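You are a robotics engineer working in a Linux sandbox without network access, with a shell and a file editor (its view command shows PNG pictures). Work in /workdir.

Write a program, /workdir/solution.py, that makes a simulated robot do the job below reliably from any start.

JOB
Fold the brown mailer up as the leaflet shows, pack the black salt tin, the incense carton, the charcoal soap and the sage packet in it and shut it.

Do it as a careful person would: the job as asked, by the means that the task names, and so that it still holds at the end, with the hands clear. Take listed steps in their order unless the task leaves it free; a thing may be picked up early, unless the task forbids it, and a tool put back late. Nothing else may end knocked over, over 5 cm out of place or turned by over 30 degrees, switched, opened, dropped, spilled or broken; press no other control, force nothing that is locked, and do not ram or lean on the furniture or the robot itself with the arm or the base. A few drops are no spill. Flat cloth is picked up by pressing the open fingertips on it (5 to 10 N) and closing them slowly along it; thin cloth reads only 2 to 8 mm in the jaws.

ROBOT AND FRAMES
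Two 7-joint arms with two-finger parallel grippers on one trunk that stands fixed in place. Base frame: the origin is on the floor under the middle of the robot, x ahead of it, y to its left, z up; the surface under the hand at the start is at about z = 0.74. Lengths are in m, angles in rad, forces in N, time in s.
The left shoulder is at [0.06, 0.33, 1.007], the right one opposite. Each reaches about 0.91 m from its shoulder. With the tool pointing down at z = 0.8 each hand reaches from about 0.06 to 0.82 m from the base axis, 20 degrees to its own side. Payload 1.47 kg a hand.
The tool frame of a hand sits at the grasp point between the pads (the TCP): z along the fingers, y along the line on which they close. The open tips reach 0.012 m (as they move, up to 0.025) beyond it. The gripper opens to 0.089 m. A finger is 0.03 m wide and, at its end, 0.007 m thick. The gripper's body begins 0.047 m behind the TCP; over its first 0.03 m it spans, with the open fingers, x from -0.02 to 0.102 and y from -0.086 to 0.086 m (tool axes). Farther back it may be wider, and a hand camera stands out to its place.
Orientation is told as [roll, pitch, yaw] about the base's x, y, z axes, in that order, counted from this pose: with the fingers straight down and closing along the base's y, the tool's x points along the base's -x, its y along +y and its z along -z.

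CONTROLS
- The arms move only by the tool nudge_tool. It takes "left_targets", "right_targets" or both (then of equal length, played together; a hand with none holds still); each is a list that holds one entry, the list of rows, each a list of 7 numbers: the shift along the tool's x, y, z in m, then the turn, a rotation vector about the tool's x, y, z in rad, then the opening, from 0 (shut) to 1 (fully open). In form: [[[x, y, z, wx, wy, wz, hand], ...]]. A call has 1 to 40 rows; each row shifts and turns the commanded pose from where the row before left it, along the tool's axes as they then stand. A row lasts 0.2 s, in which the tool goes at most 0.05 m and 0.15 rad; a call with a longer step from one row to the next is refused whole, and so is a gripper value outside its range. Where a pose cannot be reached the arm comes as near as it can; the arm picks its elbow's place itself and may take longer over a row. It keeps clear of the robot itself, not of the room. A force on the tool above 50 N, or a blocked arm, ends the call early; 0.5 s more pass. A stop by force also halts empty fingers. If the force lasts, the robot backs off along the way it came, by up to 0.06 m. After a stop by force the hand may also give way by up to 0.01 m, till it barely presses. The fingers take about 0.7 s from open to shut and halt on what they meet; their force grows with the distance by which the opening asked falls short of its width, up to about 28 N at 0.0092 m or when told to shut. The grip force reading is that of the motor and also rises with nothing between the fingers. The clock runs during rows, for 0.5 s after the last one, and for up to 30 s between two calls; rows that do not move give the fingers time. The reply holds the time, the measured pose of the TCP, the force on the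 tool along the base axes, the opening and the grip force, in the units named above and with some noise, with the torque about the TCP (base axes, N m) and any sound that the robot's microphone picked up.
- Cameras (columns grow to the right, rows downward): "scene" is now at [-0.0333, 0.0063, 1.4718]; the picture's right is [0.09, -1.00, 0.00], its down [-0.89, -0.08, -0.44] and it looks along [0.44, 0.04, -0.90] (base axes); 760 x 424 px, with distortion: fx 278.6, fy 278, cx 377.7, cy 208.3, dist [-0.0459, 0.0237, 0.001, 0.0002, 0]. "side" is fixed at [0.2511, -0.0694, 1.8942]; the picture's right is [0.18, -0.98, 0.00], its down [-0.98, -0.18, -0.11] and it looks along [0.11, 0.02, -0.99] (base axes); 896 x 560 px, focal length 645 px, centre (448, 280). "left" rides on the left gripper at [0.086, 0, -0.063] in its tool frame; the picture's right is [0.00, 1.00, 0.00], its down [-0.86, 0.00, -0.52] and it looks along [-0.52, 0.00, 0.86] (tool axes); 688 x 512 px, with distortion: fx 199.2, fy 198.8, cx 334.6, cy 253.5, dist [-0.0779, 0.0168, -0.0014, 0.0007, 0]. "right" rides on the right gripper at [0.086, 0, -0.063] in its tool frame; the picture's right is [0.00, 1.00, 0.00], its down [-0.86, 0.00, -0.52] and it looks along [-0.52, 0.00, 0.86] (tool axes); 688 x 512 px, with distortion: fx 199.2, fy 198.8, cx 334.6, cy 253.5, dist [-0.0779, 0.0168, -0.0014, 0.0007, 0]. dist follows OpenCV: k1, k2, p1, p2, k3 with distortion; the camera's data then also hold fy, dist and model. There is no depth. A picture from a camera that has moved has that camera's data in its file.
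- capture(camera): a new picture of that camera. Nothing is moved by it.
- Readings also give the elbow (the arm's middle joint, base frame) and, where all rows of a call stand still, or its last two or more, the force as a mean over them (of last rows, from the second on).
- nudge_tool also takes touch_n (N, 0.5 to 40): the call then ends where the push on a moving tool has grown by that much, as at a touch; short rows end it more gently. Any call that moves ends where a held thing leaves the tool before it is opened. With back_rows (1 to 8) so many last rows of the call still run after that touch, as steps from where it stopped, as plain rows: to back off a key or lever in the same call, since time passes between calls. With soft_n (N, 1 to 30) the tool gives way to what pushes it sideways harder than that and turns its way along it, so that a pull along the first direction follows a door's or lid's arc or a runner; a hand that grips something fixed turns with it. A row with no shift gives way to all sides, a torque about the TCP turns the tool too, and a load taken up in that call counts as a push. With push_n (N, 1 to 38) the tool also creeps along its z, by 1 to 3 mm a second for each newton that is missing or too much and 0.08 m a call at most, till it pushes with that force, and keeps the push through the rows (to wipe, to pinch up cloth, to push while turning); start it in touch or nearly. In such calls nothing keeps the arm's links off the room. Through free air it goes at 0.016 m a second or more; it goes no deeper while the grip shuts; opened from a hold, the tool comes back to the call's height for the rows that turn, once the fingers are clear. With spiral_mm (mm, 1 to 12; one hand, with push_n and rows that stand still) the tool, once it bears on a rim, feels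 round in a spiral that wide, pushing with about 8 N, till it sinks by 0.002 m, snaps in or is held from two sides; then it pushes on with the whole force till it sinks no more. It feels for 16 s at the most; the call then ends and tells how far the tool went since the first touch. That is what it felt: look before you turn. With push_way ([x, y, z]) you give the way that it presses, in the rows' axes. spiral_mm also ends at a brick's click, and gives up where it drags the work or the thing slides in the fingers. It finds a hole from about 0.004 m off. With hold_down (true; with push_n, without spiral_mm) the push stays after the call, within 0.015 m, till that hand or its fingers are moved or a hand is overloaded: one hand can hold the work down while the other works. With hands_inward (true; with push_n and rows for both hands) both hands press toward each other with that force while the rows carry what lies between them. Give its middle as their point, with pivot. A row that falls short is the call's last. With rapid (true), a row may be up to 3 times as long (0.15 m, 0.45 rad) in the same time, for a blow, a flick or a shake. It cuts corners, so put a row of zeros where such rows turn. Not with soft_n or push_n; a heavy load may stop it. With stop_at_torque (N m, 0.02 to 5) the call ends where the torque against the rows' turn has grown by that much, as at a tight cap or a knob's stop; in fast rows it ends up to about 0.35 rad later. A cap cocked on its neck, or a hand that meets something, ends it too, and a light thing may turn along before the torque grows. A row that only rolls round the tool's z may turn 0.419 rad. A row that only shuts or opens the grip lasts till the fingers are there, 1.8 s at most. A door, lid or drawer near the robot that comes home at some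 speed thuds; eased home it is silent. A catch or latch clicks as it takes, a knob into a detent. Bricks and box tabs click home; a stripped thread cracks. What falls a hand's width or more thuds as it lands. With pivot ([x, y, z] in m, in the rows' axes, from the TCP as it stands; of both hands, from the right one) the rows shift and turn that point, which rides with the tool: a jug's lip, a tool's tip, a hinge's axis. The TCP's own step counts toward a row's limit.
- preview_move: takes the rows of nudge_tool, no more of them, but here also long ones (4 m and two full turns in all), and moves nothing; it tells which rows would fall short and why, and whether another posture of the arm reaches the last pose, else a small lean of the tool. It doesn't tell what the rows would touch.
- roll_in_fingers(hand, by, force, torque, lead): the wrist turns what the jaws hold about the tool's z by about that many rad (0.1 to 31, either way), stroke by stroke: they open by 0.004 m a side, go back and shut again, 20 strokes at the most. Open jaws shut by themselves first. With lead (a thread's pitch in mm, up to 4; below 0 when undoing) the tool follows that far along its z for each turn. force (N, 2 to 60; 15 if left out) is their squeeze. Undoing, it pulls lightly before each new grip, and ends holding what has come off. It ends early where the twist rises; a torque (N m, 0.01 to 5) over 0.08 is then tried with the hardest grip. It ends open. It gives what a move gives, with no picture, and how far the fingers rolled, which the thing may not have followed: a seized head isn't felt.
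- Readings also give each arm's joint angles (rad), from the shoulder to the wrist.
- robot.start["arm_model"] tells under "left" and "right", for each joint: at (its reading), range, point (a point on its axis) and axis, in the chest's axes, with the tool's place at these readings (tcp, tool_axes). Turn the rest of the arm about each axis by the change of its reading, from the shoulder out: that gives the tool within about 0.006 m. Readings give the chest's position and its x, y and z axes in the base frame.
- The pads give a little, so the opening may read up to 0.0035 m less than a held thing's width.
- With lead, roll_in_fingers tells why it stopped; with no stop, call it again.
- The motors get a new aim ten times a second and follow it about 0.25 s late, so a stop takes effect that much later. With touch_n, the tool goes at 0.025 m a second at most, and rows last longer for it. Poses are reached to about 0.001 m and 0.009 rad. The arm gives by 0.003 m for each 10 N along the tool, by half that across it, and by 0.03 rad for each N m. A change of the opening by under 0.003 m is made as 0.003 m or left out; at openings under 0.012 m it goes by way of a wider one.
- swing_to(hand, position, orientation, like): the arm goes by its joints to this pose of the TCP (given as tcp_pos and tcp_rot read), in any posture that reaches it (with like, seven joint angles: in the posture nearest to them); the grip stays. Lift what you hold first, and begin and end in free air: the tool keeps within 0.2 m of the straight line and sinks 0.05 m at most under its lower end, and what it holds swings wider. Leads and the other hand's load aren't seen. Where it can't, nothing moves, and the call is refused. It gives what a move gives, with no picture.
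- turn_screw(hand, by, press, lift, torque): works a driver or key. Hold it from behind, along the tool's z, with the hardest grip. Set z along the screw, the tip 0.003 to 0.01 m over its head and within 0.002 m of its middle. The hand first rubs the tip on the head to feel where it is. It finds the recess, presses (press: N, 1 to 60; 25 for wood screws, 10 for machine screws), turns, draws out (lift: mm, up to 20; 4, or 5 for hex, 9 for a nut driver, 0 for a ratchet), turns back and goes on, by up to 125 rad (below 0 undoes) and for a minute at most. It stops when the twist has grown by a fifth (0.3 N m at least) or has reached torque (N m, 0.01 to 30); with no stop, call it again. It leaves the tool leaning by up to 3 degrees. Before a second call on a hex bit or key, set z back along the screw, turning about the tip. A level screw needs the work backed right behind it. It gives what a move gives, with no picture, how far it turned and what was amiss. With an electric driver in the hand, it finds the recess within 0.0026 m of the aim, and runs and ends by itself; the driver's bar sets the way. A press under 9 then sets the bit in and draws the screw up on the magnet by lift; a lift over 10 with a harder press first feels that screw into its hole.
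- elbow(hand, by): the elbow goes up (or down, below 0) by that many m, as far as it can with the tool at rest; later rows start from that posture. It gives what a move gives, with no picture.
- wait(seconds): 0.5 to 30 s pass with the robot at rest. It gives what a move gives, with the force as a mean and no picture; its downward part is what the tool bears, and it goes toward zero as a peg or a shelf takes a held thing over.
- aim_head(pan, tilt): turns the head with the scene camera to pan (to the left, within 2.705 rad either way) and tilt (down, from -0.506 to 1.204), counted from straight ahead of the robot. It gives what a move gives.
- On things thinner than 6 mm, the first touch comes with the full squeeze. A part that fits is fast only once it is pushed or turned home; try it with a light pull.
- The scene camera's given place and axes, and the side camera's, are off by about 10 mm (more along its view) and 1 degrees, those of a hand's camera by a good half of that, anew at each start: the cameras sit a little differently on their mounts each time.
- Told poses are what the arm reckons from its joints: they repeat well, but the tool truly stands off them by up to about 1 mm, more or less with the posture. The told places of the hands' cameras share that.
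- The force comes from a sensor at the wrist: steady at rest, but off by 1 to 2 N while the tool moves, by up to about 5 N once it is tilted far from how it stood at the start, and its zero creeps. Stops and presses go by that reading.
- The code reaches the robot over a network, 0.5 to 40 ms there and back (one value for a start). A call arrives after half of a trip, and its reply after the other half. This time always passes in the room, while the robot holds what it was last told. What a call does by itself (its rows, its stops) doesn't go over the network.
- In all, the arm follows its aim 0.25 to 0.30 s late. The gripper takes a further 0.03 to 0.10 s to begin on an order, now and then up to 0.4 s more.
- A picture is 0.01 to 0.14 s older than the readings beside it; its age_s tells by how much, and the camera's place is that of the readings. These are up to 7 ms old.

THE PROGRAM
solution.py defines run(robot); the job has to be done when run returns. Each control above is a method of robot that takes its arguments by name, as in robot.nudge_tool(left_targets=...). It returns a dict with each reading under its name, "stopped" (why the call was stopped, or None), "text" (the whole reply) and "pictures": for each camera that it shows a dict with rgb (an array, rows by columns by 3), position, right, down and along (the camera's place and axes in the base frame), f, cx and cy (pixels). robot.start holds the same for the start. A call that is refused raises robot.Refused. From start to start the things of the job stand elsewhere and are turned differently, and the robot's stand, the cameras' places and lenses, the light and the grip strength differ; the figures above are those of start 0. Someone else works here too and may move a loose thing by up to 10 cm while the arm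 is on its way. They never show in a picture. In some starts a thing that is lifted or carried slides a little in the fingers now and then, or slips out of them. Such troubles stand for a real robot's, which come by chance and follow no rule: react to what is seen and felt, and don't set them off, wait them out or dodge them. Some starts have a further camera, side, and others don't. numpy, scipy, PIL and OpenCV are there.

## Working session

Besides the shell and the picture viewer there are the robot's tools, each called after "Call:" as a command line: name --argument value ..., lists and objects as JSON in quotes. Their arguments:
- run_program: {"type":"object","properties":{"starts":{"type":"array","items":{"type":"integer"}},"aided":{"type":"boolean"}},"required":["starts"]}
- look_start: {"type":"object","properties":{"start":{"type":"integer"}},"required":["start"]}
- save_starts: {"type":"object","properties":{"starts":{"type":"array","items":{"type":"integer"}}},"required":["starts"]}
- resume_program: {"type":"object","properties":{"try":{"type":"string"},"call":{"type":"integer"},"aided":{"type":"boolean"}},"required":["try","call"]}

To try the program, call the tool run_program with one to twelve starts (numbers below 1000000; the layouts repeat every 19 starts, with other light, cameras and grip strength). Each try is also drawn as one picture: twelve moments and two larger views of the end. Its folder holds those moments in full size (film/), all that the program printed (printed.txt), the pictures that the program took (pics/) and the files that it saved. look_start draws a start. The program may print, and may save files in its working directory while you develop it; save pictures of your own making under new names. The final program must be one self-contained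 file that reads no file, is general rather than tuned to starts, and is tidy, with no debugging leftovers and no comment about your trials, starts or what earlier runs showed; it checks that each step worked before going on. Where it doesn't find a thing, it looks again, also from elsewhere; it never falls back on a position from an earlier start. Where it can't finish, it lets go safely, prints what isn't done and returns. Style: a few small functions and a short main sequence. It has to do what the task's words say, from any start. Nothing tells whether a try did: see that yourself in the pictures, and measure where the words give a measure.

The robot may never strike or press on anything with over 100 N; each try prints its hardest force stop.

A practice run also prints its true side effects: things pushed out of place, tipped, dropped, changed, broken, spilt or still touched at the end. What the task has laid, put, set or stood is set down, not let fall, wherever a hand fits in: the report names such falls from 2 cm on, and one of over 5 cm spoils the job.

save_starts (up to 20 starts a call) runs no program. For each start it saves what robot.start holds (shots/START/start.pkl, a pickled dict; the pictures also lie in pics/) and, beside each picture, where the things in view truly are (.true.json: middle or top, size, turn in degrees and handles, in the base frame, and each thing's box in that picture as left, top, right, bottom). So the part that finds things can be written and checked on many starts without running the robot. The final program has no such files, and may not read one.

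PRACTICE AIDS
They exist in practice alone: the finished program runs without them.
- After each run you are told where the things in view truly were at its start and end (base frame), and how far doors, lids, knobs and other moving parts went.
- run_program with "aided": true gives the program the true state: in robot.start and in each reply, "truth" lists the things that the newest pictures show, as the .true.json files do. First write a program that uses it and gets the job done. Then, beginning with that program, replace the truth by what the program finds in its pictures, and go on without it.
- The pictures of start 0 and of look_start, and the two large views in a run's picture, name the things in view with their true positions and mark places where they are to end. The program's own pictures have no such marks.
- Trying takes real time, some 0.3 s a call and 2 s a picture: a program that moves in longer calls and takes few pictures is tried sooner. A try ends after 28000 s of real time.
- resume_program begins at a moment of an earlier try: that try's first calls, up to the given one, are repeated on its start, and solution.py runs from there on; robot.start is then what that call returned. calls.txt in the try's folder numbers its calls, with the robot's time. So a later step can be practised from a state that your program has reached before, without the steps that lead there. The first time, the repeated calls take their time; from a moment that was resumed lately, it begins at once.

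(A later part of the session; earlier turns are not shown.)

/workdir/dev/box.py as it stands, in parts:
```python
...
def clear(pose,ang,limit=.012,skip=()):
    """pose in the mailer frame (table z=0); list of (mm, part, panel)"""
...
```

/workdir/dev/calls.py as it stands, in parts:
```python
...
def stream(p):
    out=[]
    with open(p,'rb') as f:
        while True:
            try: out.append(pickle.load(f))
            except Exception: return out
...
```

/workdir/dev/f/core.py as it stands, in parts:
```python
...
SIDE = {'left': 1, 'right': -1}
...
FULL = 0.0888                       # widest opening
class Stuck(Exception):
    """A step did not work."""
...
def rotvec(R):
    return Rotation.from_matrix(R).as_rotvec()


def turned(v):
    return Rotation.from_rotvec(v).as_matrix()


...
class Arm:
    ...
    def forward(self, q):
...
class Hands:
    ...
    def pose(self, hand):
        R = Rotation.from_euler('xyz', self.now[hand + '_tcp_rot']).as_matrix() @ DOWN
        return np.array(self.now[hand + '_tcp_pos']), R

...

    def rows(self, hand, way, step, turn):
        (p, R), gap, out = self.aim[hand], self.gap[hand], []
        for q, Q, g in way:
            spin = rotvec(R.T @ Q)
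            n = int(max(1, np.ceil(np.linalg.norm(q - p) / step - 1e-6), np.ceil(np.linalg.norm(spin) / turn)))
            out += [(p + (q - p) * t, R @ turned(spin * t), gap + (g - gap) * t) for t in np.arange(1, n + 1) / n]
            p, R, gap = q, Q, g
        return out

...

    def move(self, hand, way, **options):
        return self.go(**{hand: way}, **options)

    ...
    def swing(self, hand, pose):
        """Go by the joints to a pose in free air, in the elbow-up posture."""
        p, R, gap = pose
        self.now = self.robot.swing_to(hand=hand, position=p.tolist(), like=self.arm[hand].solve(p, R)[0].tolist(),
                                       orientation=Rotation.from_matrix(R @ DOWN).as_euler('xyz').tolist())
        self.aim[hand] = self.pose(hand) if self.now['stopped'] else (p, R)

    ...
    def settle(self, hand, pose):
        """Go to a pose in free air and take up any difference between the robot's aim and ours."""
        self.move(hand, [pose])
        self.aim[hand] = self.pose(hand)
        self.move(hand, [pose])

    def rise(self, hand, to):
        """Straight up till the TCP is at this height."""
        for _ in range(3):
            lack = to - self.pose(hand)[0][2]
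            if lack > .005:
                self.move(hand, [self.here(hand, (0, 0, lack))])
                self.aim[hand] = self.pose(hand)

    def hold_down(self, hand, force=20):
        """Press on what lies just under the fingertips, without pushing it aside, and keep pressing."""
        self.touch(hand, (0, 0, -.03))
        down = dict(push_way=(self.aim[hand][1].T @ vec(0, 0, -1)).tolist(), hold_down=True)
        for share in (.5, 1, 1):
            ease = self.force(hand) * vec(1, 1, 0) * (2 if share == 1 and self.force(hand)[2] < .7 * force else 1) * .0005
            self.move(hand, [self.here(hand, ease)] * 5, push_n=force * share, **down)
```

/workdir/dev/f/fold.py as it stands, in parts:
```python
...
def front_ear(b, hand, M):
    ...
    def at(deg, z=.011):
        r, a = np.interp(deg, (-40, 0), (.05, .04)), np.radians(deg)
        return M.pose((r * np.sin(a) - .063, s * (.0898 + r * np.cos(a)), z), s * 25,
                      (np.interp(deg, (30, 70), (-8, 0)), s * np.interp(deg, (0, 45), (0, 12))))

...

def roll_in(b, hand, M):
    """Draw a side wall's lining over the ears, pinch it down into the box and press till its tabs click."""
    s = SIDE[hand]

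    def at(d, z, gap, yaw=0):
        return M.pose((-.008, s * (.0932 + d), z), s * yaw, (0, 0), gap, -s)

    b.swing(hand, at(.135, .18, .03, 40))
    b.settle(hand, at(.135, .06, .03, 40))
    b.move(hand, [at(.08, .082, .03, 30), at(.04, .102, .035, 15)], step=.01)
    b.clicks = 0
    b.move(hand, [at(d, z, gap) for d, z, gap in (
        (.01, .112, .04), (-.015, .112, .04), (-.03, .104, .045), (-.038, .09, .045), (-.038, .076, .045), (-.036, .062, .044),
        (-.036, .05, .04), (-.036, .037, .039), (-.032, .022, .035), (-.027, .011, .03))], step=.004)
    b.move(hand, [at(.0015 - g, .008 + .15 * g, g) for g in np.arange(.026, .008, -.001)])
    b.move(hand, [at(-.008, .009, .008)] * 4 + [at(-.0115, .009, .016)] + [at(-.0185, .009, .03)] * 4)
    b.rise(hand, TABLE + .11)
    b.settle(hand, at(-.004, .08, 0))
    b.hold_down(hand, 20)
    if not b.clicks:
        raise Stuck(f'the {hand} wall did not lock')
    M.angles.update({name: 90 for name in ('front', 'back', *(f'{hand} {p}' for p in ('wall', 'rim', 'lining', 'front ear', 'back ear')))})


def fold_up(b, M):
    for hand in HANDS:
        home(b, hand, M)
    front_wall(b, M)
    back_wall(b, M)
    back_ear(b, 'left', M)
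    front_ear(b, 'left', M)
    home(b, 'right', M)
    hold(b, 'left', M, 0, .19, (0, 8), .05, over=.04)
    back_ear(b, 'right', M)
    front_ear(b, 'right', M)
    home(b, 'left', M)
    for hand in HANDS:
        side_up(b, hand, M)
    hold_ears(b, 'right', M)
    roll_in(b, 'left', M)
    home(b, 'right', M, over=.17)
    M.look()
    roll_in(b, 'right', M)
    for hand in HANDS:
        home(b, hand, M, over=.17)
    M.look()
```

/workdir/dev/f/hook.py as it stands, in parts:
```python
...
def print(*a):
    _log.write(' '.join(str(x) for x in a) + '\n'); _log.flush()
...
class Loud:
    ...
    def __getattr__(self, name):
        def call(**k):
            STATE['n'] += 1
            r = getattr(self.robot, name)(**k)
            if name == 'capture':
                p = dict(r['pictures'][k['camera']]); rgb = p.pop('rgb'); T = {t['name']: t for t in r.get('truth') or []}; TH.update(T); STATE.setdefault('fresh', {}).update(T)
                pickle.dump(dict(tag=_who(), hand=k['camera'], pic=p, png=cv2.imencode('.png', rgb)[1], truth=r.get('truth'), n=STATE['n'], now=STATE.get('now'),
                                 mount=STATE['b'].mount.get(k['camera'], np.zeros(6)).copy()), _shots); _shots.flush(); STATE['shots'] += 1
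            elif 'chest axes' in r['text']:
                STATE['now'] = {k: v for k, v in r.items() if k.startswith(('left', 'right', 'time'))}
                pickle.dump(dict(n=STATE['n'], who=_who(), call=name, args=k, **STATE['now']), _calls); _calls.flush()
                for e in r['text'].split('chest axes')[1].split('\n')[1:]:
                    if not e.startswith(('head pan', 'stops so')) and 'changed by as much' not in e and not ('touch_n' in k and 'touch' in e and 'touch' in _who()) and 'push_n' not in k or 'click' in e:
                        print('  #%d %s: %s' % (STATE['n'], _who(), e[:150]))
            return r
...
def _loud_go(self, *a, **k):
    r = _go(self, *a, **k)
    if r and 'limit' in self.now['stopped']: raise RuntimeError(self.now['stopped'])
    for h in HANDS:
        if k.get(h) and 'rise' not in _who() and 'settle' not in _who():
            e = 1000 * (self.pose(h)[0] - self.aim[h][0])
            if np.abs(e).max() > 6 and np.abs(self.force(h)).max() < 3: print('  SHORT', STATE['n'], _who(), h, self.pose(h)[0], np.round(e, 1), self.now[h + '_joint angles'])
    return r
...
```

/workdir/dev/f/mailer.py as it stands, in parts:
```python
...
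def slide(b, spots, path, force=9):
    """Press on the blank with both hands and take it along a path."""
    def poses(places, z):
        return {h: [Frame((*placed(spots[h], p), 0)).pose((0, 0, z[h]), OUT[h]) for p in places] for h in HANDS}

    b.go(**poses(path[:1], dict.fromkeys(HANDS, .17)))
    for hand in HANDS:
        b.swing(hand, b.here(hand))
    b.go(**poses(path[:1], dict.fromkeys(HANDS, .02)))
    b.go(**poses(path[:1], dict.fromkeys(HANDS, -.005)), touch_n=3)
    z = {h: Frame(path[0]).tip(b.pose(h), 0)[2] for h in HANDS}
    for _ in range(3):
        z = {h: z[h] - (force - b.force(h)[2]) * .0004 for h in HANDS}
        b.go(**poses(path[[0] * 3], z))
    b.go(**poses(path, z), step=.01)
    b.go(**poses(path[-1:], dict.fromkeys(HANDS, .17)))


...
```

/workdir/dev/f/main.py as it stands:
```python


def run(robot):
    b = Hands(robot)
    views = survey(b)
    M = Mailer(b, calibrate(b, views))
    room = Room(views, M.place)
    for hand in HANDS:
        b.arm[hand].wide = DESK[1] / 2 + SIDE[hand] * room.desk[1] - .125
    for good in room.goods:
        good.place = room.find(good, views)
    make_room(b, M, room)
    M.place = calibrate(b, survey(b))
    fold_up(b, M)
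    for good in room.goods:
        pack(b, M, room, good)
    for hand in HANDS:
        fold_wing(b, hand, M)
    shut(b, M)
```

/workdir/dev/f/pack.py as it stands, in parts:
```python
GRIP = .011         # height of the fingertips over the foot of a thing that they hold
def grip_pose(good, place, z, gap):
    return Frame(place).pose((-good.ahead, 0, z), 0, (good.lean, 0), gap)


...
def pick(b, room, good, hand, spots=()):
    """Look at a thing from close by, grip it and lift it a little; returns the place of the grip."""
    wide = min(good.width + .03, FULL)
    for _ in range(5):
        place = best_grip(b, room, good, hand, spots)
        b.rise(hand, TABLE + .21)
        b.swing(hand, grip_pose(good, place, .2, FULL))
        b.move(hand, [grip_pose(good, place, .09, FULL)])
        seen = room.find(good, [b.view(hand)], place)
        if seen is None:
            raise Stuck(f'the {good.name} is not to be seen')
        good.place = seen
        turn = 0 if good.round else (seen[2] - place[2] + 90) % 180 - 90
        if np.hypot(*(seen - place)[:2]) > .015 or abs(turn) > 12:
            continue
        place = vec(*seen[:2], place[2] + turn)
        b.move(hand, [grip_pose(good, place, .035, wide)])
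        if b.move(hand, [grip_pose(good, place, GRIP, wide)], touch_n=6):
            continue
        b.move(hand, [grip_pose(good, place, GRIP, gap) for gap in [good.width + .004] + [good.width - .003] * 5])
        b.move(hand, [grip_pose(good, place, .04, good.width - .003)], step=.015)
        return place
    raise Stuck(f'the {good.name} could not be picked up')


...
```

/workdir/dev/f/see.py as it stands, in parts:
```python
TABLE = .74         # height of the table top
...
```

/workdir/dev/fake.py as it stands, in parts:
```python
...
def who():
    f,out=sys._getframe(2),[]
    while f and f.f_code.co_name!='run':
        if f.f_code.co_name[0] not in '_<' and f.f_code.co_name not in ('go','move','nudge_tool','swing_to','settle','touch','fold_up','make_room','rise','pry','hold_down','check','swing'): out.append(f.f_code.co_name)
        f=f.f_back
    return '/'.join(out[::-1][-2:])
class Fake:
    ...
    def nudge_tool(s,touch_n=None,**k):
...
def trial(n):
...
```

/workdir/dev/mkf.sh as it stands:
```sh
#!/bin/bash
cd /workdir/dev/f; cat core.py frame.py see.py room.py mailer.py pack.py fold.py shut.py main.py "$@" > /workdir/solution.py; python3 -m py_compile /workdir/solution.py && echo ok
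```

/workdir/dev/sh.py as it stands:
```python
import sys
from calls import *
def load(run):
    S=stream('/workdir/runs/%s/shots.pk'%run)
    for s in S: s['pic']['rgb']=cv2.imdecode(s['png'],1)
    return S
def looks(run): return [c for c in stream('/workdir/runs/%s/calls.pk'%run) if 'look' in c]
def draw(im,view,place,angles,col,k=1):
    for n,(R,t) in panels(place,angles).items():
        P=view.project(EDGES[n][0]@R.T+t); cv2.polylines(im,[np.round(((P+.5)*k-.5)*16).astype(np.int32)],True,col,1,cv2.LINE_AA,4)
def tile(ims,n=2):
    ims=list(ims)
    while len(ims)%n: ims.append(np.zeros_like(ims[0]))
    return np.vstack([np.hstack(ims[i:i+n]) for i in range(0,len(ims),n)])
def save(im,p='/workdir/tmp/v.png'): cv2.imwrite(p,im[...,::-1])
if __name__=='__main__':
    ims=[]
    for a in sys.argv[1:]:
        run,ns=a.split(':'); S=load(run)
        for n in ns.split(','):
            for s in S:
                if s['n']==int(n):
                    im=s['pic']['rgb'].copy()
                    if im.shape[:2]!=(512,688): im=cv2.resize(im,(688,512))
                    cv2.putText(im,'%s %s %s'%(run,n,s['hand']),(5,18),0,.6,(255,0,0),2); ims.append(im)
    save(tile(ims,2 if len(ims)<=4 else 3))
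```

```bash
cd /workdir
dev/py - <<'E'
from sh import *
for c in stream('/workdir/runs/066_start1/calls.pk'):
    if 'look' not in c and (c['n']<416 or 474<c['n']<481):
        print(c['n'],c['who'],c['left_tcp_pos'],c['left_elbow'],c['left_joint angles'])
E
grep -h "^work" runs/050_start1/log.txt; cat dev/fake.py; cat dev/dry.sh
```

```text
398 roll_in/swing [0.4304, 0.3302, 0.944] [0.0209, 0.333, 1.3022] [0.035, -0.309, -0.035, 2.424, -0.009, 1.025, -2.454]
399 roll_in/settle [0.4298, 0.3307, 0.8241] [0.0899, 0.331, 1.303] [0.045, -0.075, -0.047, 2.59, -0.007, 0.627, -2.456]
400 roll_in/settle [0.4305, 0.3298, 0.8257] [0.0899, 0.331, 1.303] [0.045, -0.079, -0.045, 2.59, -0.007, 0.628, -2.454]
401 roll_in [0.4277, 0.2069, 0.844] [0.0899, 0.318, 1.3029] [0.234, -0.07, 0.091, 2.513, 0.005, 0.696, -2.845]
403 roll_in [0.4288, 0.1774, 0.832] [0.1061, 0.31, 1.2998] [0.267, -0.009, 0.127, 2.487, -0.005, 0.658, -2.766]
405 roll_in [0.4277, 0.1961, 0.8381] [0.0958, 0.3152, 1.3019] [0.246, -0.045, 0.103, 2.506, 0.01, 0.679, -2.82]
407 roll_in [0.428, 0.1955, 0.8394] [0.1371, 0.4242, 1.2791] [1.813, -0.401, -1.468, 2.477, -0.578, 0.792, -2.384]
409 roll_in [0.4281, 0.1949, 0.8383] [0.1371, 0.4331, 1.2749] [1.798, -0.429, -1.473, 2.485, -0.579, 0.771, -2.402]
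411 roll_in [0.4297, 0.1931, 0.8338] [0.1361, 0.422, 1.2799] [1.806, -0.389, -1.497, 2.498, -0.517, 0.716, -2.468]
413 roll_in [0.4271, 0.1833, 0.7729] [0.1859, 0.398, 1.2681] [2.307, -0.403, -1.99, 2.482, -0.688, 0.602, -2.278]
415 roll_in [0.4278, 0.1906, 0.7815] [0.1738, 0.3949, 1.2741] [2.241, -0.365, -1.934, 2.494, -0.627, 0.609, -2.339]
476 home/rise [0.422, 0.1904, 0.9021] [0.106, 0.4361, 1.2812] [1.56, -0.443, -1.134, 2.414, -0.487, 0.988, -2.414]
477 home/rise [0.4231, 0.1899, 0.9095] [0.106, 0.437, 1.2809] [1.555, -0.449, -1.119, 2.396, -0.483, 1.016, -2.416]
478 home [0.4227, 0.1889, 0.9265] [0.096, 0.4292, 1.286] [1.48, -0.422, -1.019, 2.368, -0.44, 1.059, -2.44]
479 home/swing [0.4093, 0.3631, 0.9524] [-0.0021, 0.3238, 1.2981] [-0.094, -0.389, -0.002, 2.468, 0.002, 1.059, 1.456]
480 home/rise [0.4095, 0.363, 0.9524] [-0.0021, 0.3238, 1.2981] [-0.094, -0.389, -0.002, 2.468, 0.002, 1.059, 1.456]
work [0.44 0.11 0.  ] desk [ 0.59 -0.08  0.  ] stand [ 0.72  -0.418  2.   ]
import pickle, sys, numpy as np, box
src=''.join(open('/workdir/dev/f/%s.py'%f).read() for f in 'core frame see room mailer pack fold shut main'.split())
exec(compile(src,'sol','exec'))
np.set_printoptions(suppress=True,precision=2,linewidth=200)
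L=pickle.load(open('/workdir/tmp/layouts.pkl','rb'))
_G={}
def cloud(p,R,g):
    k=round(g,2)
    if k not in _G: _G[k]=np.vstack([v[::7] for v in box.gripper(min(k,FULL)).values()])
    return _G[k]@R.T+p
def who():
    f,out=sys._getframe(2),[]
    while f and f.f_code.co_name!='run':
        if f.f_code.co_name[0] not in '_<' and f.f_code.co_name not in ('go','move','nudge_tool','swing_to','settle','touch','fold_up','make_room','rise','pry','hold_down','check','swing'): out.append(f.f_code.co_name)
        f=f.f_back
    return '/'.join(out[::-1][-2:])
class Fake:
    class Refused(Exception): pass
    def __init__(s,n):
        s.start=pickle.load(open('/workdir/shots/%d/start.pkl'%n,'rb')); s.A={h:Arm(s.start['arm_model'][h],np.array(s.start['chest position'])) for h in HANDS}
        s.q={h:np.array(s.start[h+'_joint angles']) for h in HANDS}; s.g={h:FULL for h in HANDS}; s.aim={h:s.A[h].forward(s.q[h])[:2] for h in HANDS}; s.worst={}; s.low=[]; s.t=0; s.n=0
    def note(s,k,v,h):
        key=(k,who()+':'+h[0]); s.worst[key]=min(s.worst.get(key,9),v)
    def check(s,h):
        p,R,J,pts=s.A[h].forward(s.q[h]); X=cloud(p,R,s.g[h]); q=s.q[h]
        s.note('room',s.room.free(X).min(),h); s.note('elbow',.615-np.abs(pts[3:6,1]-s.room.desk[1]).max()-.08,h)
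        m=np.minimum(q-s.A[h].range[:,0],s.A[h].range[:,1]-q); s.note('j%d'%(m.argmin()+1),m.min(),h); s.note('ik',-np.linalg.norm(p-s.aim[h][0]),h)
        o=OTHER[h]; Y=cloud(*s.A[o].forward(s.q[o])[:2],s.g[o])
        if np.linalg.norm(p-Y[0])<.35: s.note('hands',cKDTree(Y).query(X)[0].min(),h)
        lo=X[X[:,2]<TABLE+.028]; w=who()
        if len(lo) and not any(k in w for k in('pick','set_down','park','pack')):
            if s.M is not None and 'slide' not in w: s.low.append((lo[::3]-s.M.point(0,0,0))@s.M.R)
            for g in s.room.goods:
                if g.place is not None: s.note('goods',apart(lo,placed(along(g.outline,.01)[0],g.place)).min(),h)
    def reply(s,stopped=None):
        s.n+=1; r={'stopped':stopped,'heard':'click'}
        for h in HANDS:
            p,R=s.A[h].forward(s.q[h])[:2]; z=p[2]+R[2,2]*reach(s.g[h])-TABLE
            r.update({h+'_tcp_pos':p,h+'_tcp_rot':Rotation.from_matrix(R@DOWN).as_euler('xyz'),h+'_force':[0,0,max(0,(.003-z)*2400)],h+'_opening':s.g[h],h+'_joint angles':s.q[h],h+'_gripper_force':7})
        return r
    def nudge_tool(s,touch_n=None,**k):
        T={h:k[h+'_targets'][0] for h in HANDS if h+'_targets' in k}; s.t+=.5
        for i in range(len(list(T.values())[0])):
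            s.t+=.2
            for h,rows in T.items():
                r=np.array(rows[i]); assert np.linalg.norm(r[:3])<=.05 and np.linalg.norm(r[3:6])<=.15,(who(),r)
                p,R=s.aim[h]; P,Q=s.aim[h]=p+R@r[:3],R@turned(r[3:6]); s.g[h]=r[6]*FULL
                if np.abs(r[:6]).max()<1e-7: continue
                for _ in range(3):
                    a,B,J,pts=s.A[h].forward(s.q[h]); s.q[h]=s.q[h]+J.T@np.linalg.solve(J@J.T+1e-5*np.eye(6),np.r_[P-a,rotvec(Q@B.T)])
                s.check(h)
        if touch_n:
            for h in T:
                p,R=s.aim[h]; z=p[2]+R[2,2]*reach(s.g[h])-TABLE
                if z<.002:
                    P=p+(0,0,.002-z); s.aim[h]=P,R
                    for _ in range(3):
                        a,B,J,pts=s.A[h].forward(s.q[h]); s.q[h]=s.q[h]+J.T@np.linalg.solve(J@J.T+1e-5*np.eye(6),np.r_[P-a,rotvec(R@B.T)])
                    if h==list(T)[-1]: return s.reply('touch')
        return s.reply()
    def swing_to(s,hand,position,orientation,like):
        q0=s.q[hand].copy(); s.t+=2
        for t in np.linspace(0,1,14)[1:]:
            s.q[hand]=q0+(np.array(like)-q0)*t; s.aim[hand]=s.A[hand].forward(s.q[hand])[:2]; s.check(hand)
        s.note('ik',-np.linalg.norm(s.aim[hand][0]-position),hand)
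        return s.reply()
    def wait(s,seconds): return s.reply()
def trial(n):
    p,desk,stand,G=L[n]; F=Fake(n); F.M=None
    R=Room.__new__(Room); R.desk=desk.copy(); R.desk[0]=np.round((desk[0]-.29)/.05)*.05+.29; R.front=R.desk[0]-.29; R.stand=stand+(R.desk[0]-desk[0],0,0)*np.array([.5,0,0]); R.goods=goods(); F.room=R
    state={'p':p.copy()}; g=globals()
    Hands.view=lambda s,h:None
    def init(s,*a): s.__dict__=R.__dict__
    Room.__init__=init
    Room.find=lambda s,good,*a,**k: G[good.name].copy() if good.place is None else good.place
    def look(s,e=(),*a,**k):
        s.angles.update(e); F.M=s
        if 'wing' in who(): s.angles.update({'left wing':88,'right wing':88})
    Mailer.look=look
    def search(v,a,pl,sp):
        if 'calibrate' not in who()+sys._getframe(1).f_code.co_name: state['p']=pl
        return state['p']
    g['search_mailer']=search; g['fit_mailer']=lambda v,p,a,*x,**k:(p,a,0,0)
    g['pry']=lambda *a:pry_once(*a)
    if 'patch' in g: patch(F)
    run(F)
    lim={'room':.012,'elbow':.01,'joint':.12,'ik':-.002,'goods':.015,'hands':.0015}
    print(n,'t %d n %d'%(F.t,F.n),' '.join('%s[%s]=%.0f'%(*k,v*1e3) for k,v in F.worst.items() if v<lim.get(k[0],.1)),flush=True)
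    return F
if __name__=='__main__':
    for n in map(int,sys.argv[1:]): F=trial(n)
    pickle.dump(np.vstack(F.low),open('/workdir/tmp/low.pkl','wb'))
#!/bin/bash
cd /workdir; dev/py dev/fake.py 0 1 2 3 4 5 6 7 8 9 > tmp/a.txt 2>&1 & dev/py dev/fake.py 10 11 12 13 14 15 16 17 18 > tmp/b.txt 2>&1; wait; cat tmp/a.txt tmp/b.txt
```

```bash
cd /workdir
grep -h "pick\|find\|slide" runs/050_start*/log.txt | cut -c1-220; dev/py - <<'E'
from sh import *
for run in ('050_start1','050_start10'):
  for c in stream('/workdir/runs/%s/calls.pk'%run):
    if 'look' not in c and ('pick' in c['who'] or 'park' in c['who']):
        h=c['args'].get('hand') or ('left' if 'left_targets' in c['args'] else 'right')
        r=c['args'].get(h+'_targets',[[[0]]])[0]
        print(run[-2:],c['n'],c['who'].split('/')[-1],h[0],c['time'],len(r),'z%.1f'%((c[h+'_tcp_pos'][2]-.74)*1e3),'cmd%.1f'%(r[-1][-1]*88.8),'g%.1f'%(c[h+'_opening']*1e3),c[h+'_gripper_force'],c[h+'_force'])
E
```

```text
18 find incense carton e [-1.   0.6  0. ]
18 find charcoal soap e [ 0.7 -0.3  1. ]
18 find sage packet e [ 1.1 -1.7 -2. ]
18 find black salt tin e [-0.9 -3.2  0. ]
30 find incense carton e [-1.4 -0.3  0. ]
34 pick incense carton left [  0.322   0.426 154.   ] 0.0356 6.5
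52 find black salt tin e [-0.   0.5  0. ]
56 pick black salt tin left [ 0.355  0.302 40.   ] 0.048 17.8
81 slide {'left': (0, 0.195), 'right': (0, -0.195)} [ 0.388 -0.002  0.086] [0.38 0.12 0.  ]
100 slide {'left': (0, 0.195), 'right': (0, -0.195)} [ 0.387  0.111 -1.007] [0.38 0.12 0.  ]
18 find incense carton e [-0.7  0.7  0. ]
18 find charcoal soap e [0.6 2.5 1. ]
18 find sage packet e [0.4 0.8 1. ]
18 find black salt tin e [-0.8 -0.2  0. ]
30 find incense carton e [-0.9  0.9  0. ]
34 pick incense carton left [ 0.727  0.148 42.   ] 0.0356 5.8
52 find black salt tin e [-1.3 -0.4  0. ]
56 pick black salt tin left [ 0.57   0.159 40.   ] 0.0484 3.9
81 slide {'left': (0, 0.195), 'right': (0, -0.195)} [ 0.419 -0.018 -7.691] [0.44 0.11 0.  ]
100 slide {'left': (0, 0.195), 'right': (0, -0.195)} [ 0.443  0.1   -2.456] [0.44 0.11 0.  ]
18 find incense carton e [ 1.  -0.8 -1. ]
18 find charcoal soap e [-0.7  1.5 -2. ]
18 find sage packet e [0.7 1.2 1. ]
18 find black salt tin e [0.9 0.6 0. ]
30 find incense carton e [-0.1 -0.3  1. ]
34 pick incense carton left [  0.371   0.241 162.   ] 0.0356 6.5
52 find black salt tin e [-2.5 -2.7  0. ]
56 pick black salt tin left [ 0.402  0.334 40.   ] 0.0476 27.5
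  #80 make_room/slide: stopped in row 33 (left hand): the force on the tool passed its limit at 50 N (the readings are from after the stop); the commanded pose is now the me
18 find incense carton e [-1.   0.2 -2. ]
18 find charcoal soap e [0.5 0.2 0. ]
18 find sage packet e [ 0.6 -0.1  2. ]
18 find black salt tin e [-2.2 -1.   0. ]
30 find incense carton e [-0.7 -0.3 -2. ]
34 pick incense carton left [  0.257   0.19  184.   ] 0.0356 7.9
52 find black salt tin e [-0.9 -4.   0. ]
56 pick black salt tin left [  0.325   0.355 100.   ] 0.048 17.7
81 slide {'left': (0, 0.195), 'right': (0, -0.195)} [ 0.397  0.01  -2.066] [0.395 0.04  0.   ]
t1 28 swing l 35.8 1 z211.8 cmd0.0 g88.9 0.2 [0.0, 0.2, 0.1]
t1 29 pick l 37.8 3 z103.0 cmd88.8 g88.9 0.0 [-0.1, 0.1, 0.1]
t1 31 pick l 39.6 2 z54.1 cmd66.0 g65.6 0.0 [-0.4, 0.2, 0.0]
t1 32 pick l 41.1 1 z30.9 cmd66.0 g65.6 0.1 [-0.2, 0.5, 0.4]
t1 33 pick l 42.8 6 z35.5 cmd33.0 g35.6 6.1 [0.0, 0.2, -0.3]
t1 34 pick l 43.8 2 z64.7 cmd33.0 g35.6 5.8 [0.1, 0.2, 0.2]
t1 35 park l 46.2 9 z64.5 cmd33.0 g35.6 6.4 [-0.5, 1.3, -0.7]
t1 36 set_down l 47.7 1 z45.5 cmd33.0 g35.6 6.3 [0.0, 0.2, 0.3]
t1 37 set_down l 50.2 6 z35.4 cmd33.0 g35.6 5.6 [0.1, 0.0, 0.1]
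t1 38 set_down l 51.8 4 z35.4 cmd41.0 g41.1 0.0 [-0.2, 0.1, 0.4]
t1 39 set_down l 54.1 9 z114.5 cmd41.0 g41.1 0.0 [-0.1, 0.5, 0.2]
t1 50 swing l 67.2 1 z211.5 cmd0.0 g88.9 0.0 [0.3, 0.4, 0.3]
t1 51 pick l 68.3 3 z101.2 cmd88.8 g88.9 0.0 [-0.1, 0.8, 0.7]
t1 53 pick l 69.5 2 z50.2 cmd79.0 g79.2 0.0 [-0.1, 0.5, 0.4]
t1 54 pick l 71.0 1 z26.0 cmd79.0 g79.2 0.0 [0.1, 0.2, 0.5]
t1 55 pick l 72.7 6 z33.5 cmd46.0 g48.4 3.8 [0.3, 0.4, 0.3]
t1 56 pick l 73.6 2 z62.1 cmd46.0 g48.4 3.9 [-0.1, 0.4, 0.0]
t1 57 park l 76.0 14 z63.2 cmd46.0 g46.0 0.1 [-0.3, 1.4, 0.6]
t1 58 set_down l 77.5 5 z43.2 cmd46.0 g46.0 0.0 [0.0, 0.1, 0.3]
t1 59 set_down l 79.2 6 z31.9 cmd46.0 g46.0 0.0 [-0.1, 0.5, 0.9]
t1 60 set_down l 80.8 4 z31.9 cmd54.0 g53.9 0.1 [-0.1, 0.4, 0.8]
t1 61 set_down l 83.1 9 z111.1 cmd54.0 g53.9 0.0 [-0.2, 0.4, 0.6]
10 28 swing l 31.9 1 z211.7 cmd0.0 g88.8 0.0 [-0.2, -0.2, 0.0]
10 29 pick l 33.1 3 z102.6 cmd88.8 g88.8 0.0 [-0.4, -0.3, 0.1]
10 31 pick l 34.3 2 z54.0 cmd66.0 g65.6 0.1 [-0.1, -0.3, 0.0]
10 32 pick l 35.8 1 z29.9 cmd66.0 g65.6 0.1 [0.0, -0.1, 0.3]
10 33 pick l 37.8 6 z35.3 cmd33.0 g35.6 6.7 [-0.1, -0.3, -0.1]
10 34 pick l 38.7 2 z63.7 cmd33.0 g35.6 6.5 [-0.4, 0.0, -0.2]
10 35 park l 41.9 13 z63.4 cmd33.0 g35.6 7.1 [0.1, -0.1, -0.3]
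10 36 set_down l 42.6 1 z45.9 cmd33.0 g35.6 7.1 [0.1, -0.1, -0.1]
10 37 set_down l 44.4 6 z34.1 cmd33.0 g35.6 7.0 [-0.2, 0.0, 0.5]
10 38 set_down l 46.0 4 z34.1 cmd41.0 g41.2 0.0 [-0.1, -0.1, 0.2]
10 39 set_down l 48.3 9 z113.2 cmd41.0 g41.2 0.1 [-0.1, 0.3, 0.1]
10 50 swing l 62.5 1 z212.2 cmd0.0 g88.8 0.1 [0.1, 0.3, -0.2]
10 51 pick l 63.6 3 z100.9 cmd88.8 g88.8 0.0 [0.1, 0.6, 0.0]
10 53 pick l 64.7 2 z50.3 cmd79.0 g78.8 0.0 [0.0, 0.6, 0.3]
10 54 pick l 66.2 1 z26.9 cmd79.0 g78.8 0.0 [0.0, 0.6, -0.1]
10 55 pick l 67.9 6 z33.8 cmd46.0 g47.6 27.7 [0.1, 0.2, -0.2]
10 56 pick l 68.9 2 z62.6 cmd46.0 g47.6 27.5 [0.1, 0.8, -0.7]
10 57 park l 72.5 15 z61.8 cmd46.0 g47.6 27.2 [0.1, 0.5, -0.4]
10 58 set_down l 73.2 1 z44.6 cmd46.0 g47.6 26.8 [-0.2, 0.5, -0.8]
10 59 set_down l 75.0 6 z34.1 cmd46.0 g47.6 27.3 [0.2, 0.5, 2.0]
10 60 set_down l 76.5 4 z32.0 cmd54.0 g54.4 0.2 [0.1, 0.6, 0.0]
10 61 set_down l 78.9 9 z111.4 cmd54.0 g54.4 0.1 [0.2, 0.3, 0.1]
```

```bash
cd /workdir/dev/f; python3 - <<'E'
s=open('core.py').read()
a=s.index("    def rows(self"); b=s.index("    def move(self")
s=s[:a]+'''    def steps(self, ways, step, turn):
        """Cut the hands' ways into steps short enough for a row, keeping the hands in time with each other."""
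        last = [(*self.aim[h], self.gap[h]) for h in ways]
        for poses in zip(*ways.values()):
            legs = [(p, R, gap, q - p, rotvec(R.T @ Q), g - gap) for (p, R, gap), (q, Q, g) in zip(last, poses)]
            n = int(np.ceil(max(max(np.linalg.norm(leg[3]) / step, np.linalg.norm(leg[4]) / turn, .5) for leg in legs) - 1e-6))
            for t in np.arange(1, n + 1) / n:
                yield [(p + shift * t, R @ turned(spin * t), gap + wider * t) for p, R, gap, shift, spin, wider in legs]
            last = poses

    def go(self, ways, step=.04, turn=.13, **options):
        """Lead one or both hands through lists of poses; True if the move was stopped early."""
        steps = list(self.steps(ways, step, turn))
        for first in range(0, len(steps), 40):
            rows = {h: [] for h in ways}
            for poses in steps[first:first + 40]:
                for hand, (q, Q, gap) in zip(ways, poses):
                    p, R = self.aim[hand]
                    rows[hand].append(np.r_[R.T @ (q - p), rotvec(R.T @ Q), np.clip(gap / FULL, 0, 1)].tolist())
                    self.aim[hand], self.gap[hand] = (q, Q), gap
            self.now = self.robot.nudge_tool(**{h + '_targets': [rows[h]] for h in ways}, **options)
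            self.clicks += str(self.now.get('heard')).count('click')
            if self.now['stopped'] or 'push_n' in options:
                self.aim.update({h: self.pose(h) for h in ways})
            if self.now['stopped']:
                return True
        return False

'''+s[b:]
s=s.replace("return self.go(**{hand: way}, **options)","return self.go({hand: way}, **options)")
open('core.py','w').write(s)
s=open('mailer.py').read()
s=s.replace("b.go(**poses(","b.go(poses(").replace("b.go(poses(path, z), step=.01)","b.go(poses(path, z), step=.005, touch_n=15)")
open('mailer.py','w').write(s)
s=open('hook.py').read()
s=s.replace("if k.get(h) and 'rise'","if h in a[0] and 'rise'").replace("if r and 'limit' in self.now['stopped']:","if r and ('limit' in self.now['stopped'] or 'blocked' in self.now['stopped']):")
s=s.replace("('head pan', 'stops so')","('head pan', 'stops so', 'hardest press')")
open('hook.py','w').write(s)
s=open('main.py').read()
s=s.replace("- .125","- .15")
open('main.py','w').write(s)
s=open('fold.py').read()
a=s.index("def roll_in"); b=s.index("def fold_up")
s=s[:a]+'''def roll_in(b, hand, M):
    """Roll a side wall's lining over the ears and down into the box, and press till its tabs click into the floor."""
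    s = SIDE[hand]

    def at(d, z, gap=0., lean=0, yaw=0):
        return M.pose((-.008, s * (.0932 + d), z), s * yaw, (0, s * lean), gap, -s)

    b.swing(hand, at(.135, .18, yaw=40))
    b.settle(hand, at(.135, .06, yaw=40))
    b.move(hand, [at(.08, .075, yaw=30), at(.04, .081, yaw=15), at(.012, .079)], step=.01)
    # Shut fingers crease the narrow rim; then one finger backs the wall while the other bends the lining down.
    b.move(hand, [at(.003, .079), at(-.004, .078), at(-.011, .073), at(-.017, .063)], step=.002)
    b.move(hand, [at(-.017, .073, gap) for gap in np.linspace(0, .036, 10)], step=.004)
    b.move(hand, [at(-.019, .057, .036, 8, 5), *(at(-.018, .056, gap, 8, 5) for gap in (.031, .026, .021, .021)), at(-.016, .049, .019, 4, 2)], step=.002)
    b.move(hand, [at(-.016, .049, .019, 4, 2), at(-.024, .043, .028), at(-.028, .022, .032), at(-.028, .008, .032)], step=.004)
    # The tabs find their slots only if the lining is drawn downward while it is pinched.
    b.clicks = 0
    b.move(hand, [at(.0015 - gap, .021 - .4 * gap, gap) for gap in np.arange(.03, .011, -.003)])
    for _ in range(2):
        b.move(hand, [at(-.0105, .017, .012)] * 3)
        b.move(hand, [at(-.0034 - gap / 2, z, gap) for gap, z in zip(np.repeat((.009, .006, .003), 7), np.linspace(.017, .002, 21))])
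        b.move(hand, [at(-.0049, .008, .003)] + [at(-.0125, .008, .018)] * 4)
        if b.clicks:
            break
    b.move(hand, [at(-.0185, .009, .03)] * 2)
    b.rise(hand, TABLE + .11)
    b.settle(hand, at(-.004, .08))
    b.hold_down(hand, 20)
    if not b.clicks:
        raise Stuck(f'the {hand} wall did not lock')
    M.angles.update({name: 90 for name in ('front', 'back', *(f'{hand} {p}' for p in ('wall', 'rim', 'lining', 'front ear', 'back ear')))})


'''+s[b:]
open('fold.py','w').write(s)
s=open('pack.py').read()
s=s.replace('''        b.move(hand, [grip_pose(good, place, GRIP, gap) for gap in [good.width + .004] + [good.width - .003] * 5])
        b.move(hand, [grip_pose(good, place, .04, good.width - .003)], step=.015)
''','''        b.move(hand, [grip_pose(good, place, GRIP, good.width + .004)])
        for squeeze in (.003, .006):
            b.move(hand, [grip_pose(good, place, GRIP, good.width - squeeze)] * 6)
            if b.now[hand + '_gripper_force'] > (12 if good.round else 3):
                break
        b.move(hand, [grip_pose(good, place, .04, b.gap[hand])], step=.015)
''')
open('pack.py','w').write(s)
E
sed -i "s/room.desk\[1\]).max()-.08/room.desk[1]).max()-.115/" ../fake.py; cd /workdir; time dev/dry.sh
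```

```text
0 t 774 n 475 room[survey:r]=5 j4[front_wall:l]=93 hands[back_wall/pry_once:l]=1 j4[front_ear:l]=16 room[back_ear:r]=9 j7[roll_in:l]=68
1 t 770 n 475 hands[back_wall/pry_once:l]=1 j7[front_ear:l]=50 j7[roll_in:l]=72 elbow[shut/back_stop:l]=5 elbow[shut:l]=5
2 t 792 n 492 hands[back_wall/pry_once:l]=1
3 t 771 n 475 hands[back_wall/pry_once:l]=1
4 t 770 n 475 hands[back_wall/pry_once:l]=1 elbow[back_ear:l]=3 elbow[shut/back_stop:l]=-7 elbow[shut:l]=-7 elbow[shut/home:l]=5
5 t 786 n 492 hands[back_wall/pry_once:l]=1
6 t 741 n 457 hands[back_wall/pry_once:l]=1 j4[pack/pick:r]=77
7 t 766 n 475 hands[back_wall/pry_once:l]=1 j7[front_ear:l]=50 j7[roll_in:l]=72
8 t 771 n 475 j7[front_wall:l]=91 hands[back_wall/pry_once:l]=1
9 t 767 n 475 hands[back_wall/pry_once:l]=1
10 t 823 n 503 elbow[home:l]=3 elbow[front_wall/home:l]=-1 hands[back_wall/pry_once:l]=1
11 t 793 n 492 hands[back_wall/pry_once:l]=1 elbow[back_ear:l]=9 j7[front_ear:l]=50 j7[roll_in:l]=72 elbow[shut/back_stop:l]=0 elbow[shut:l]=0
12 t 791 n 492 hands[back_wall/pry_once:l]=1 j7[front_ear:l]=51 j7[roll_in:l]=72 elbow[shut/back_stop:l]=5 elbow[shut:l]=5
13 t 764 n 474 hands[back_wall/pry_once:l]=1
14 t 828 n 507 elbow[survey:l]=5 elbow[home:l]=-154 elbow[front_wall/home:l]=-11 hands[back_wall/pry_once:l]=1 elbow[back_ear/home:l]=4
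15 t 812 n 509 hands[back_wall/pry_once:l]=1
16 t 818 n 506 hands[back_wall/pry_once:l]=1 j7[front_ear:l]=50 j7[roll_in:l]=72
17 t 763 n 474 hands[back_wall/pry_once:l]=1
18 t 816 n 506 hands[back_wall/pry_once:l]=1
real	0m46.906s
user	1m31.747s
sys	0m0.259s
```

```bash
cd /workdir; cat > tmp/t1.py <<'E'
import fake,sys
from fake import *
old=Fake.check; rec=[]
def chk(s,h):
    old(s,h); p,R,J,pts=s.A[h].forward(s.q[h])
    if h=='left': rec.append((s.n,who(),.615-np.abs(pts[3:6,1]-s.room.desk[1]).max()-.115,p.copy(),s.q[h].copy(),pts[3].copy()))
Fake.check=chk
for n in map(int,sys.argv[1:]):
    rec.clear(); F=trial(n); print('desk',F.room.desk)
    by={}
    for r in rec: by.setdefault(r[0],[]).append(r)
    for k,v in by.items():
        w=min(v,key=lambda r:r[2]); j=min(v,key=lambda r:3.05-abs(r[4][6]))
        if w[2]<.004 or abs(j[4][6])>2.95: print(k,w[1],'%.0f'%(w[2]*1e3),'from',v[0][3],v[0][4],'to',v[-1][3],v[-1][4],'j7',j[4][6].round(2),j[3])
E
dev/py tmp/t1.py 14 4 1 | cut -c1-220
```

```text
14 t 828 n 507 elbow[survey/chk:l]=5 elbow[home/chk:l]=-154 hands[pry_once/chk:l]=1
desk [ 0.49 -0.12  0.  ]
45 home -154 from [0.54 0.02 0.87] [-1.8  -0.58  2.33  1.77  0.21  0.94 -1.75] to [0.37 0.3  0.95] [-2.01  0.87  2.29  2.54 -0.64  1.32 -1.57] j7 -1.76 [0.52 0.05 0.88]
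46 home -142 from [0.35 0.28 0.9 ] [-1.85  0.76  2.11  2.54 -0.59  1.3  -1.32] to [0.37 0.3  0.95] [ 0.1  -0.54 -0.    2.58 -0.    1.1   1.67] j7 1.67 [0.37 0.3  0.95]
139 front_wall/home -11 from [0.37 0.11 0.89] [ 0.8  -0.31 -0.12  2.64 -0.28  0.66  2.46] to [0.37 0.11 0.95] [ 0.82 -0.42 -0.12  2.53 -0.24  0.87  2.42] j7 2.46 [0.37 0.11 0.89]
140 front_wall/home -10 from [0.37 0.12 0.95] [ 0.76 -0.42 -0.11  2.54 -0.22  0.89  2.36] to [0.37 0.3  0.95] [ 0.1  -0.54 -0.    2.58 -0.    1.1   1.67] j7 2.36 [0.37 0.12 0.95]
4 t 770 n 475 elbow[home/chk:l]=5 hands[pry_once/chk:l]=1 elbow[back_ear/chk:l]=3 elbow[back_stop/chk:l]=-7 elbow[shut/chk:l]=-7
desk [ 0.59 -0.11  0.  ]
153 back_ear 3 from [0.43 0.33 0.93] [-0.   -0.33 -0.06  2.49  0.13  0.95  1.44] to [0.49 0.29 0.86] [ 0.13  0.04 -0.29  2.43  0.97  0.82  0.68] j7 1.44 [0.43 0.33 0.93]
448 shut/back_stop -7 from [0.42 0.34 0.95] [-0.03 -0.32 -0.    2.39  0.02  1.11  1.4 ] to [0.54 0.31 0.91] [-0.09  0.56 -0.03  1.46  0.32  1.7  -0.26] j7 1.4 [0.42 0.34 0.95]
469 shut -7 from [0.54 0.09 0.79] [ 0.19  0.76  0.1   1.5   0.44  1.34 -0.02] to [0.54 0.31 0.91] [-0.09  0.56 -0.03  1.46  0.32  1.7  -0.26] j7 -0.26 [0.54 0.31 0.91]
1 t 770 n 475 hands[pry_once/chk:l]=1 j7[front_ear/chk:l]=50 j7[roll_in/chk:l]=72 elbow[back_stop/chk:l]=5 elbow[shut/chk:l]=5
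desk [ 0.59 -0.07  0.  ]
164 front_ear 74 from [0.34 0.24 0.82] [ 0.32 -0.41  0.01  2.95 -0.09  0.47 -2.29] to [0.42 0.2  0.77] [ 0.44  0.09 -0.13  2.61  0.52  0.43 -2.86] j7 -3.0 [0.4  0.23 0.77]
165 front_ear 108 from [0.42 0.2  0.77] [ 0.44  0.09 -0.14  2.61  0.52  0.44 -2.88] to [0.4  0.24 0.77] [ 0.42 -0.02 -0.13  2.79  0.52  0.24 -2.91] j7 -3.0 [0.4  0.23 0.77]
290 roll_in 109 from [0.43 0.2  0.84] [ 0.17 -0.04  0.15  2.51  0.03  0.67 -2.84] to [0.43 0.2  0.81] [ 0.18  0.02  0.14  2.53  0.12  0.57 -2.89] j7 -2.98 [0.43 0.21 0.82]
```

```bash
cd /workdir; sed -i 's/- \.15$/- .125/' dev/f/main.py; grep -n "wide" dev/f/main.py; sed -i 's/at(-.019, .057, .036, 8, 5)/at(-.019, .057, .036, 8, 8)/; s/at(-.018, .056, gap, 8, 5)/at(-.018, .056, gap, 8, 8)/; s/\.019, 4, 2)/.019, 4, 4)/g; s/z), s \* 25,/z), s * 30,/' dev/f/fold.py; dev/dry.sh | sed 's/hands\[back_wall\/pry_once:l\]=1//'
```

```text
9:        b.arm[hand].wide = DESK[1] / 2 + SIDE[hand] * room.desk[1] - .125
0 t 774 n 475 room[survey:r]=5 j4[front_wall:l]=93  j4[front_ear:l]=16 room[back_ear:r]=9
1 t 770 n 475  elbow[shut/back_stop:l]=5 elbow[shut:l]=5
2 t 792 n 492 elbow[park/pick:l]=10 elbow[slide:l]=10  elbow[front_ear:l]=10
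3 t 770 n 475 elbow[park/pick:l]=10  elbow[front_ear:l]=10
4 t 770 n 475 elbow[survey:l]=10  elbow[back_ear:l]=3 elbow[front_ear:l]=10 elbow[shut/back_stop:l]=-7 elbow[shut:l]=-7 elbow[shut/home:l]=4
5 t 787 n 492 
6 t 741 n 457  elbow[front_ear:l]=10 j4[pack/pick:r]=77
7 t 766 n 475 
8 t 771 n 475 elbow[slide:l]=10 j7[front_wall:l]=91  elbow[front_ear:l]=10
9 t 767 n 475 
10 t 822 n 503 elbow[survey:l]=10 elbow[home:l]=-4 elbow[front_wall/home:l]=-1  elbow[front_ear:l]=10
11 t 793 n 492  elbow[back_ear:l]=9 elbow[shut/back_stop:l]=0 elbow[shut:l]=0
12 t 792 n 492  elbow[shut/back_stop:l]=5 elbow[shut:l]=5
13 t 764 n 474 
14 t 827 n 507 elbow[survey:l]=5 elbow[home:l]=7 elbow[park/pick:l]=10 elbow[front_wall/home:l]=-11  elbow[back_ear/home:l]=4
15 t 812 n 509 
16 t 819 n 506 
17 t 763 n 474 
18 t 816 n 506 
```

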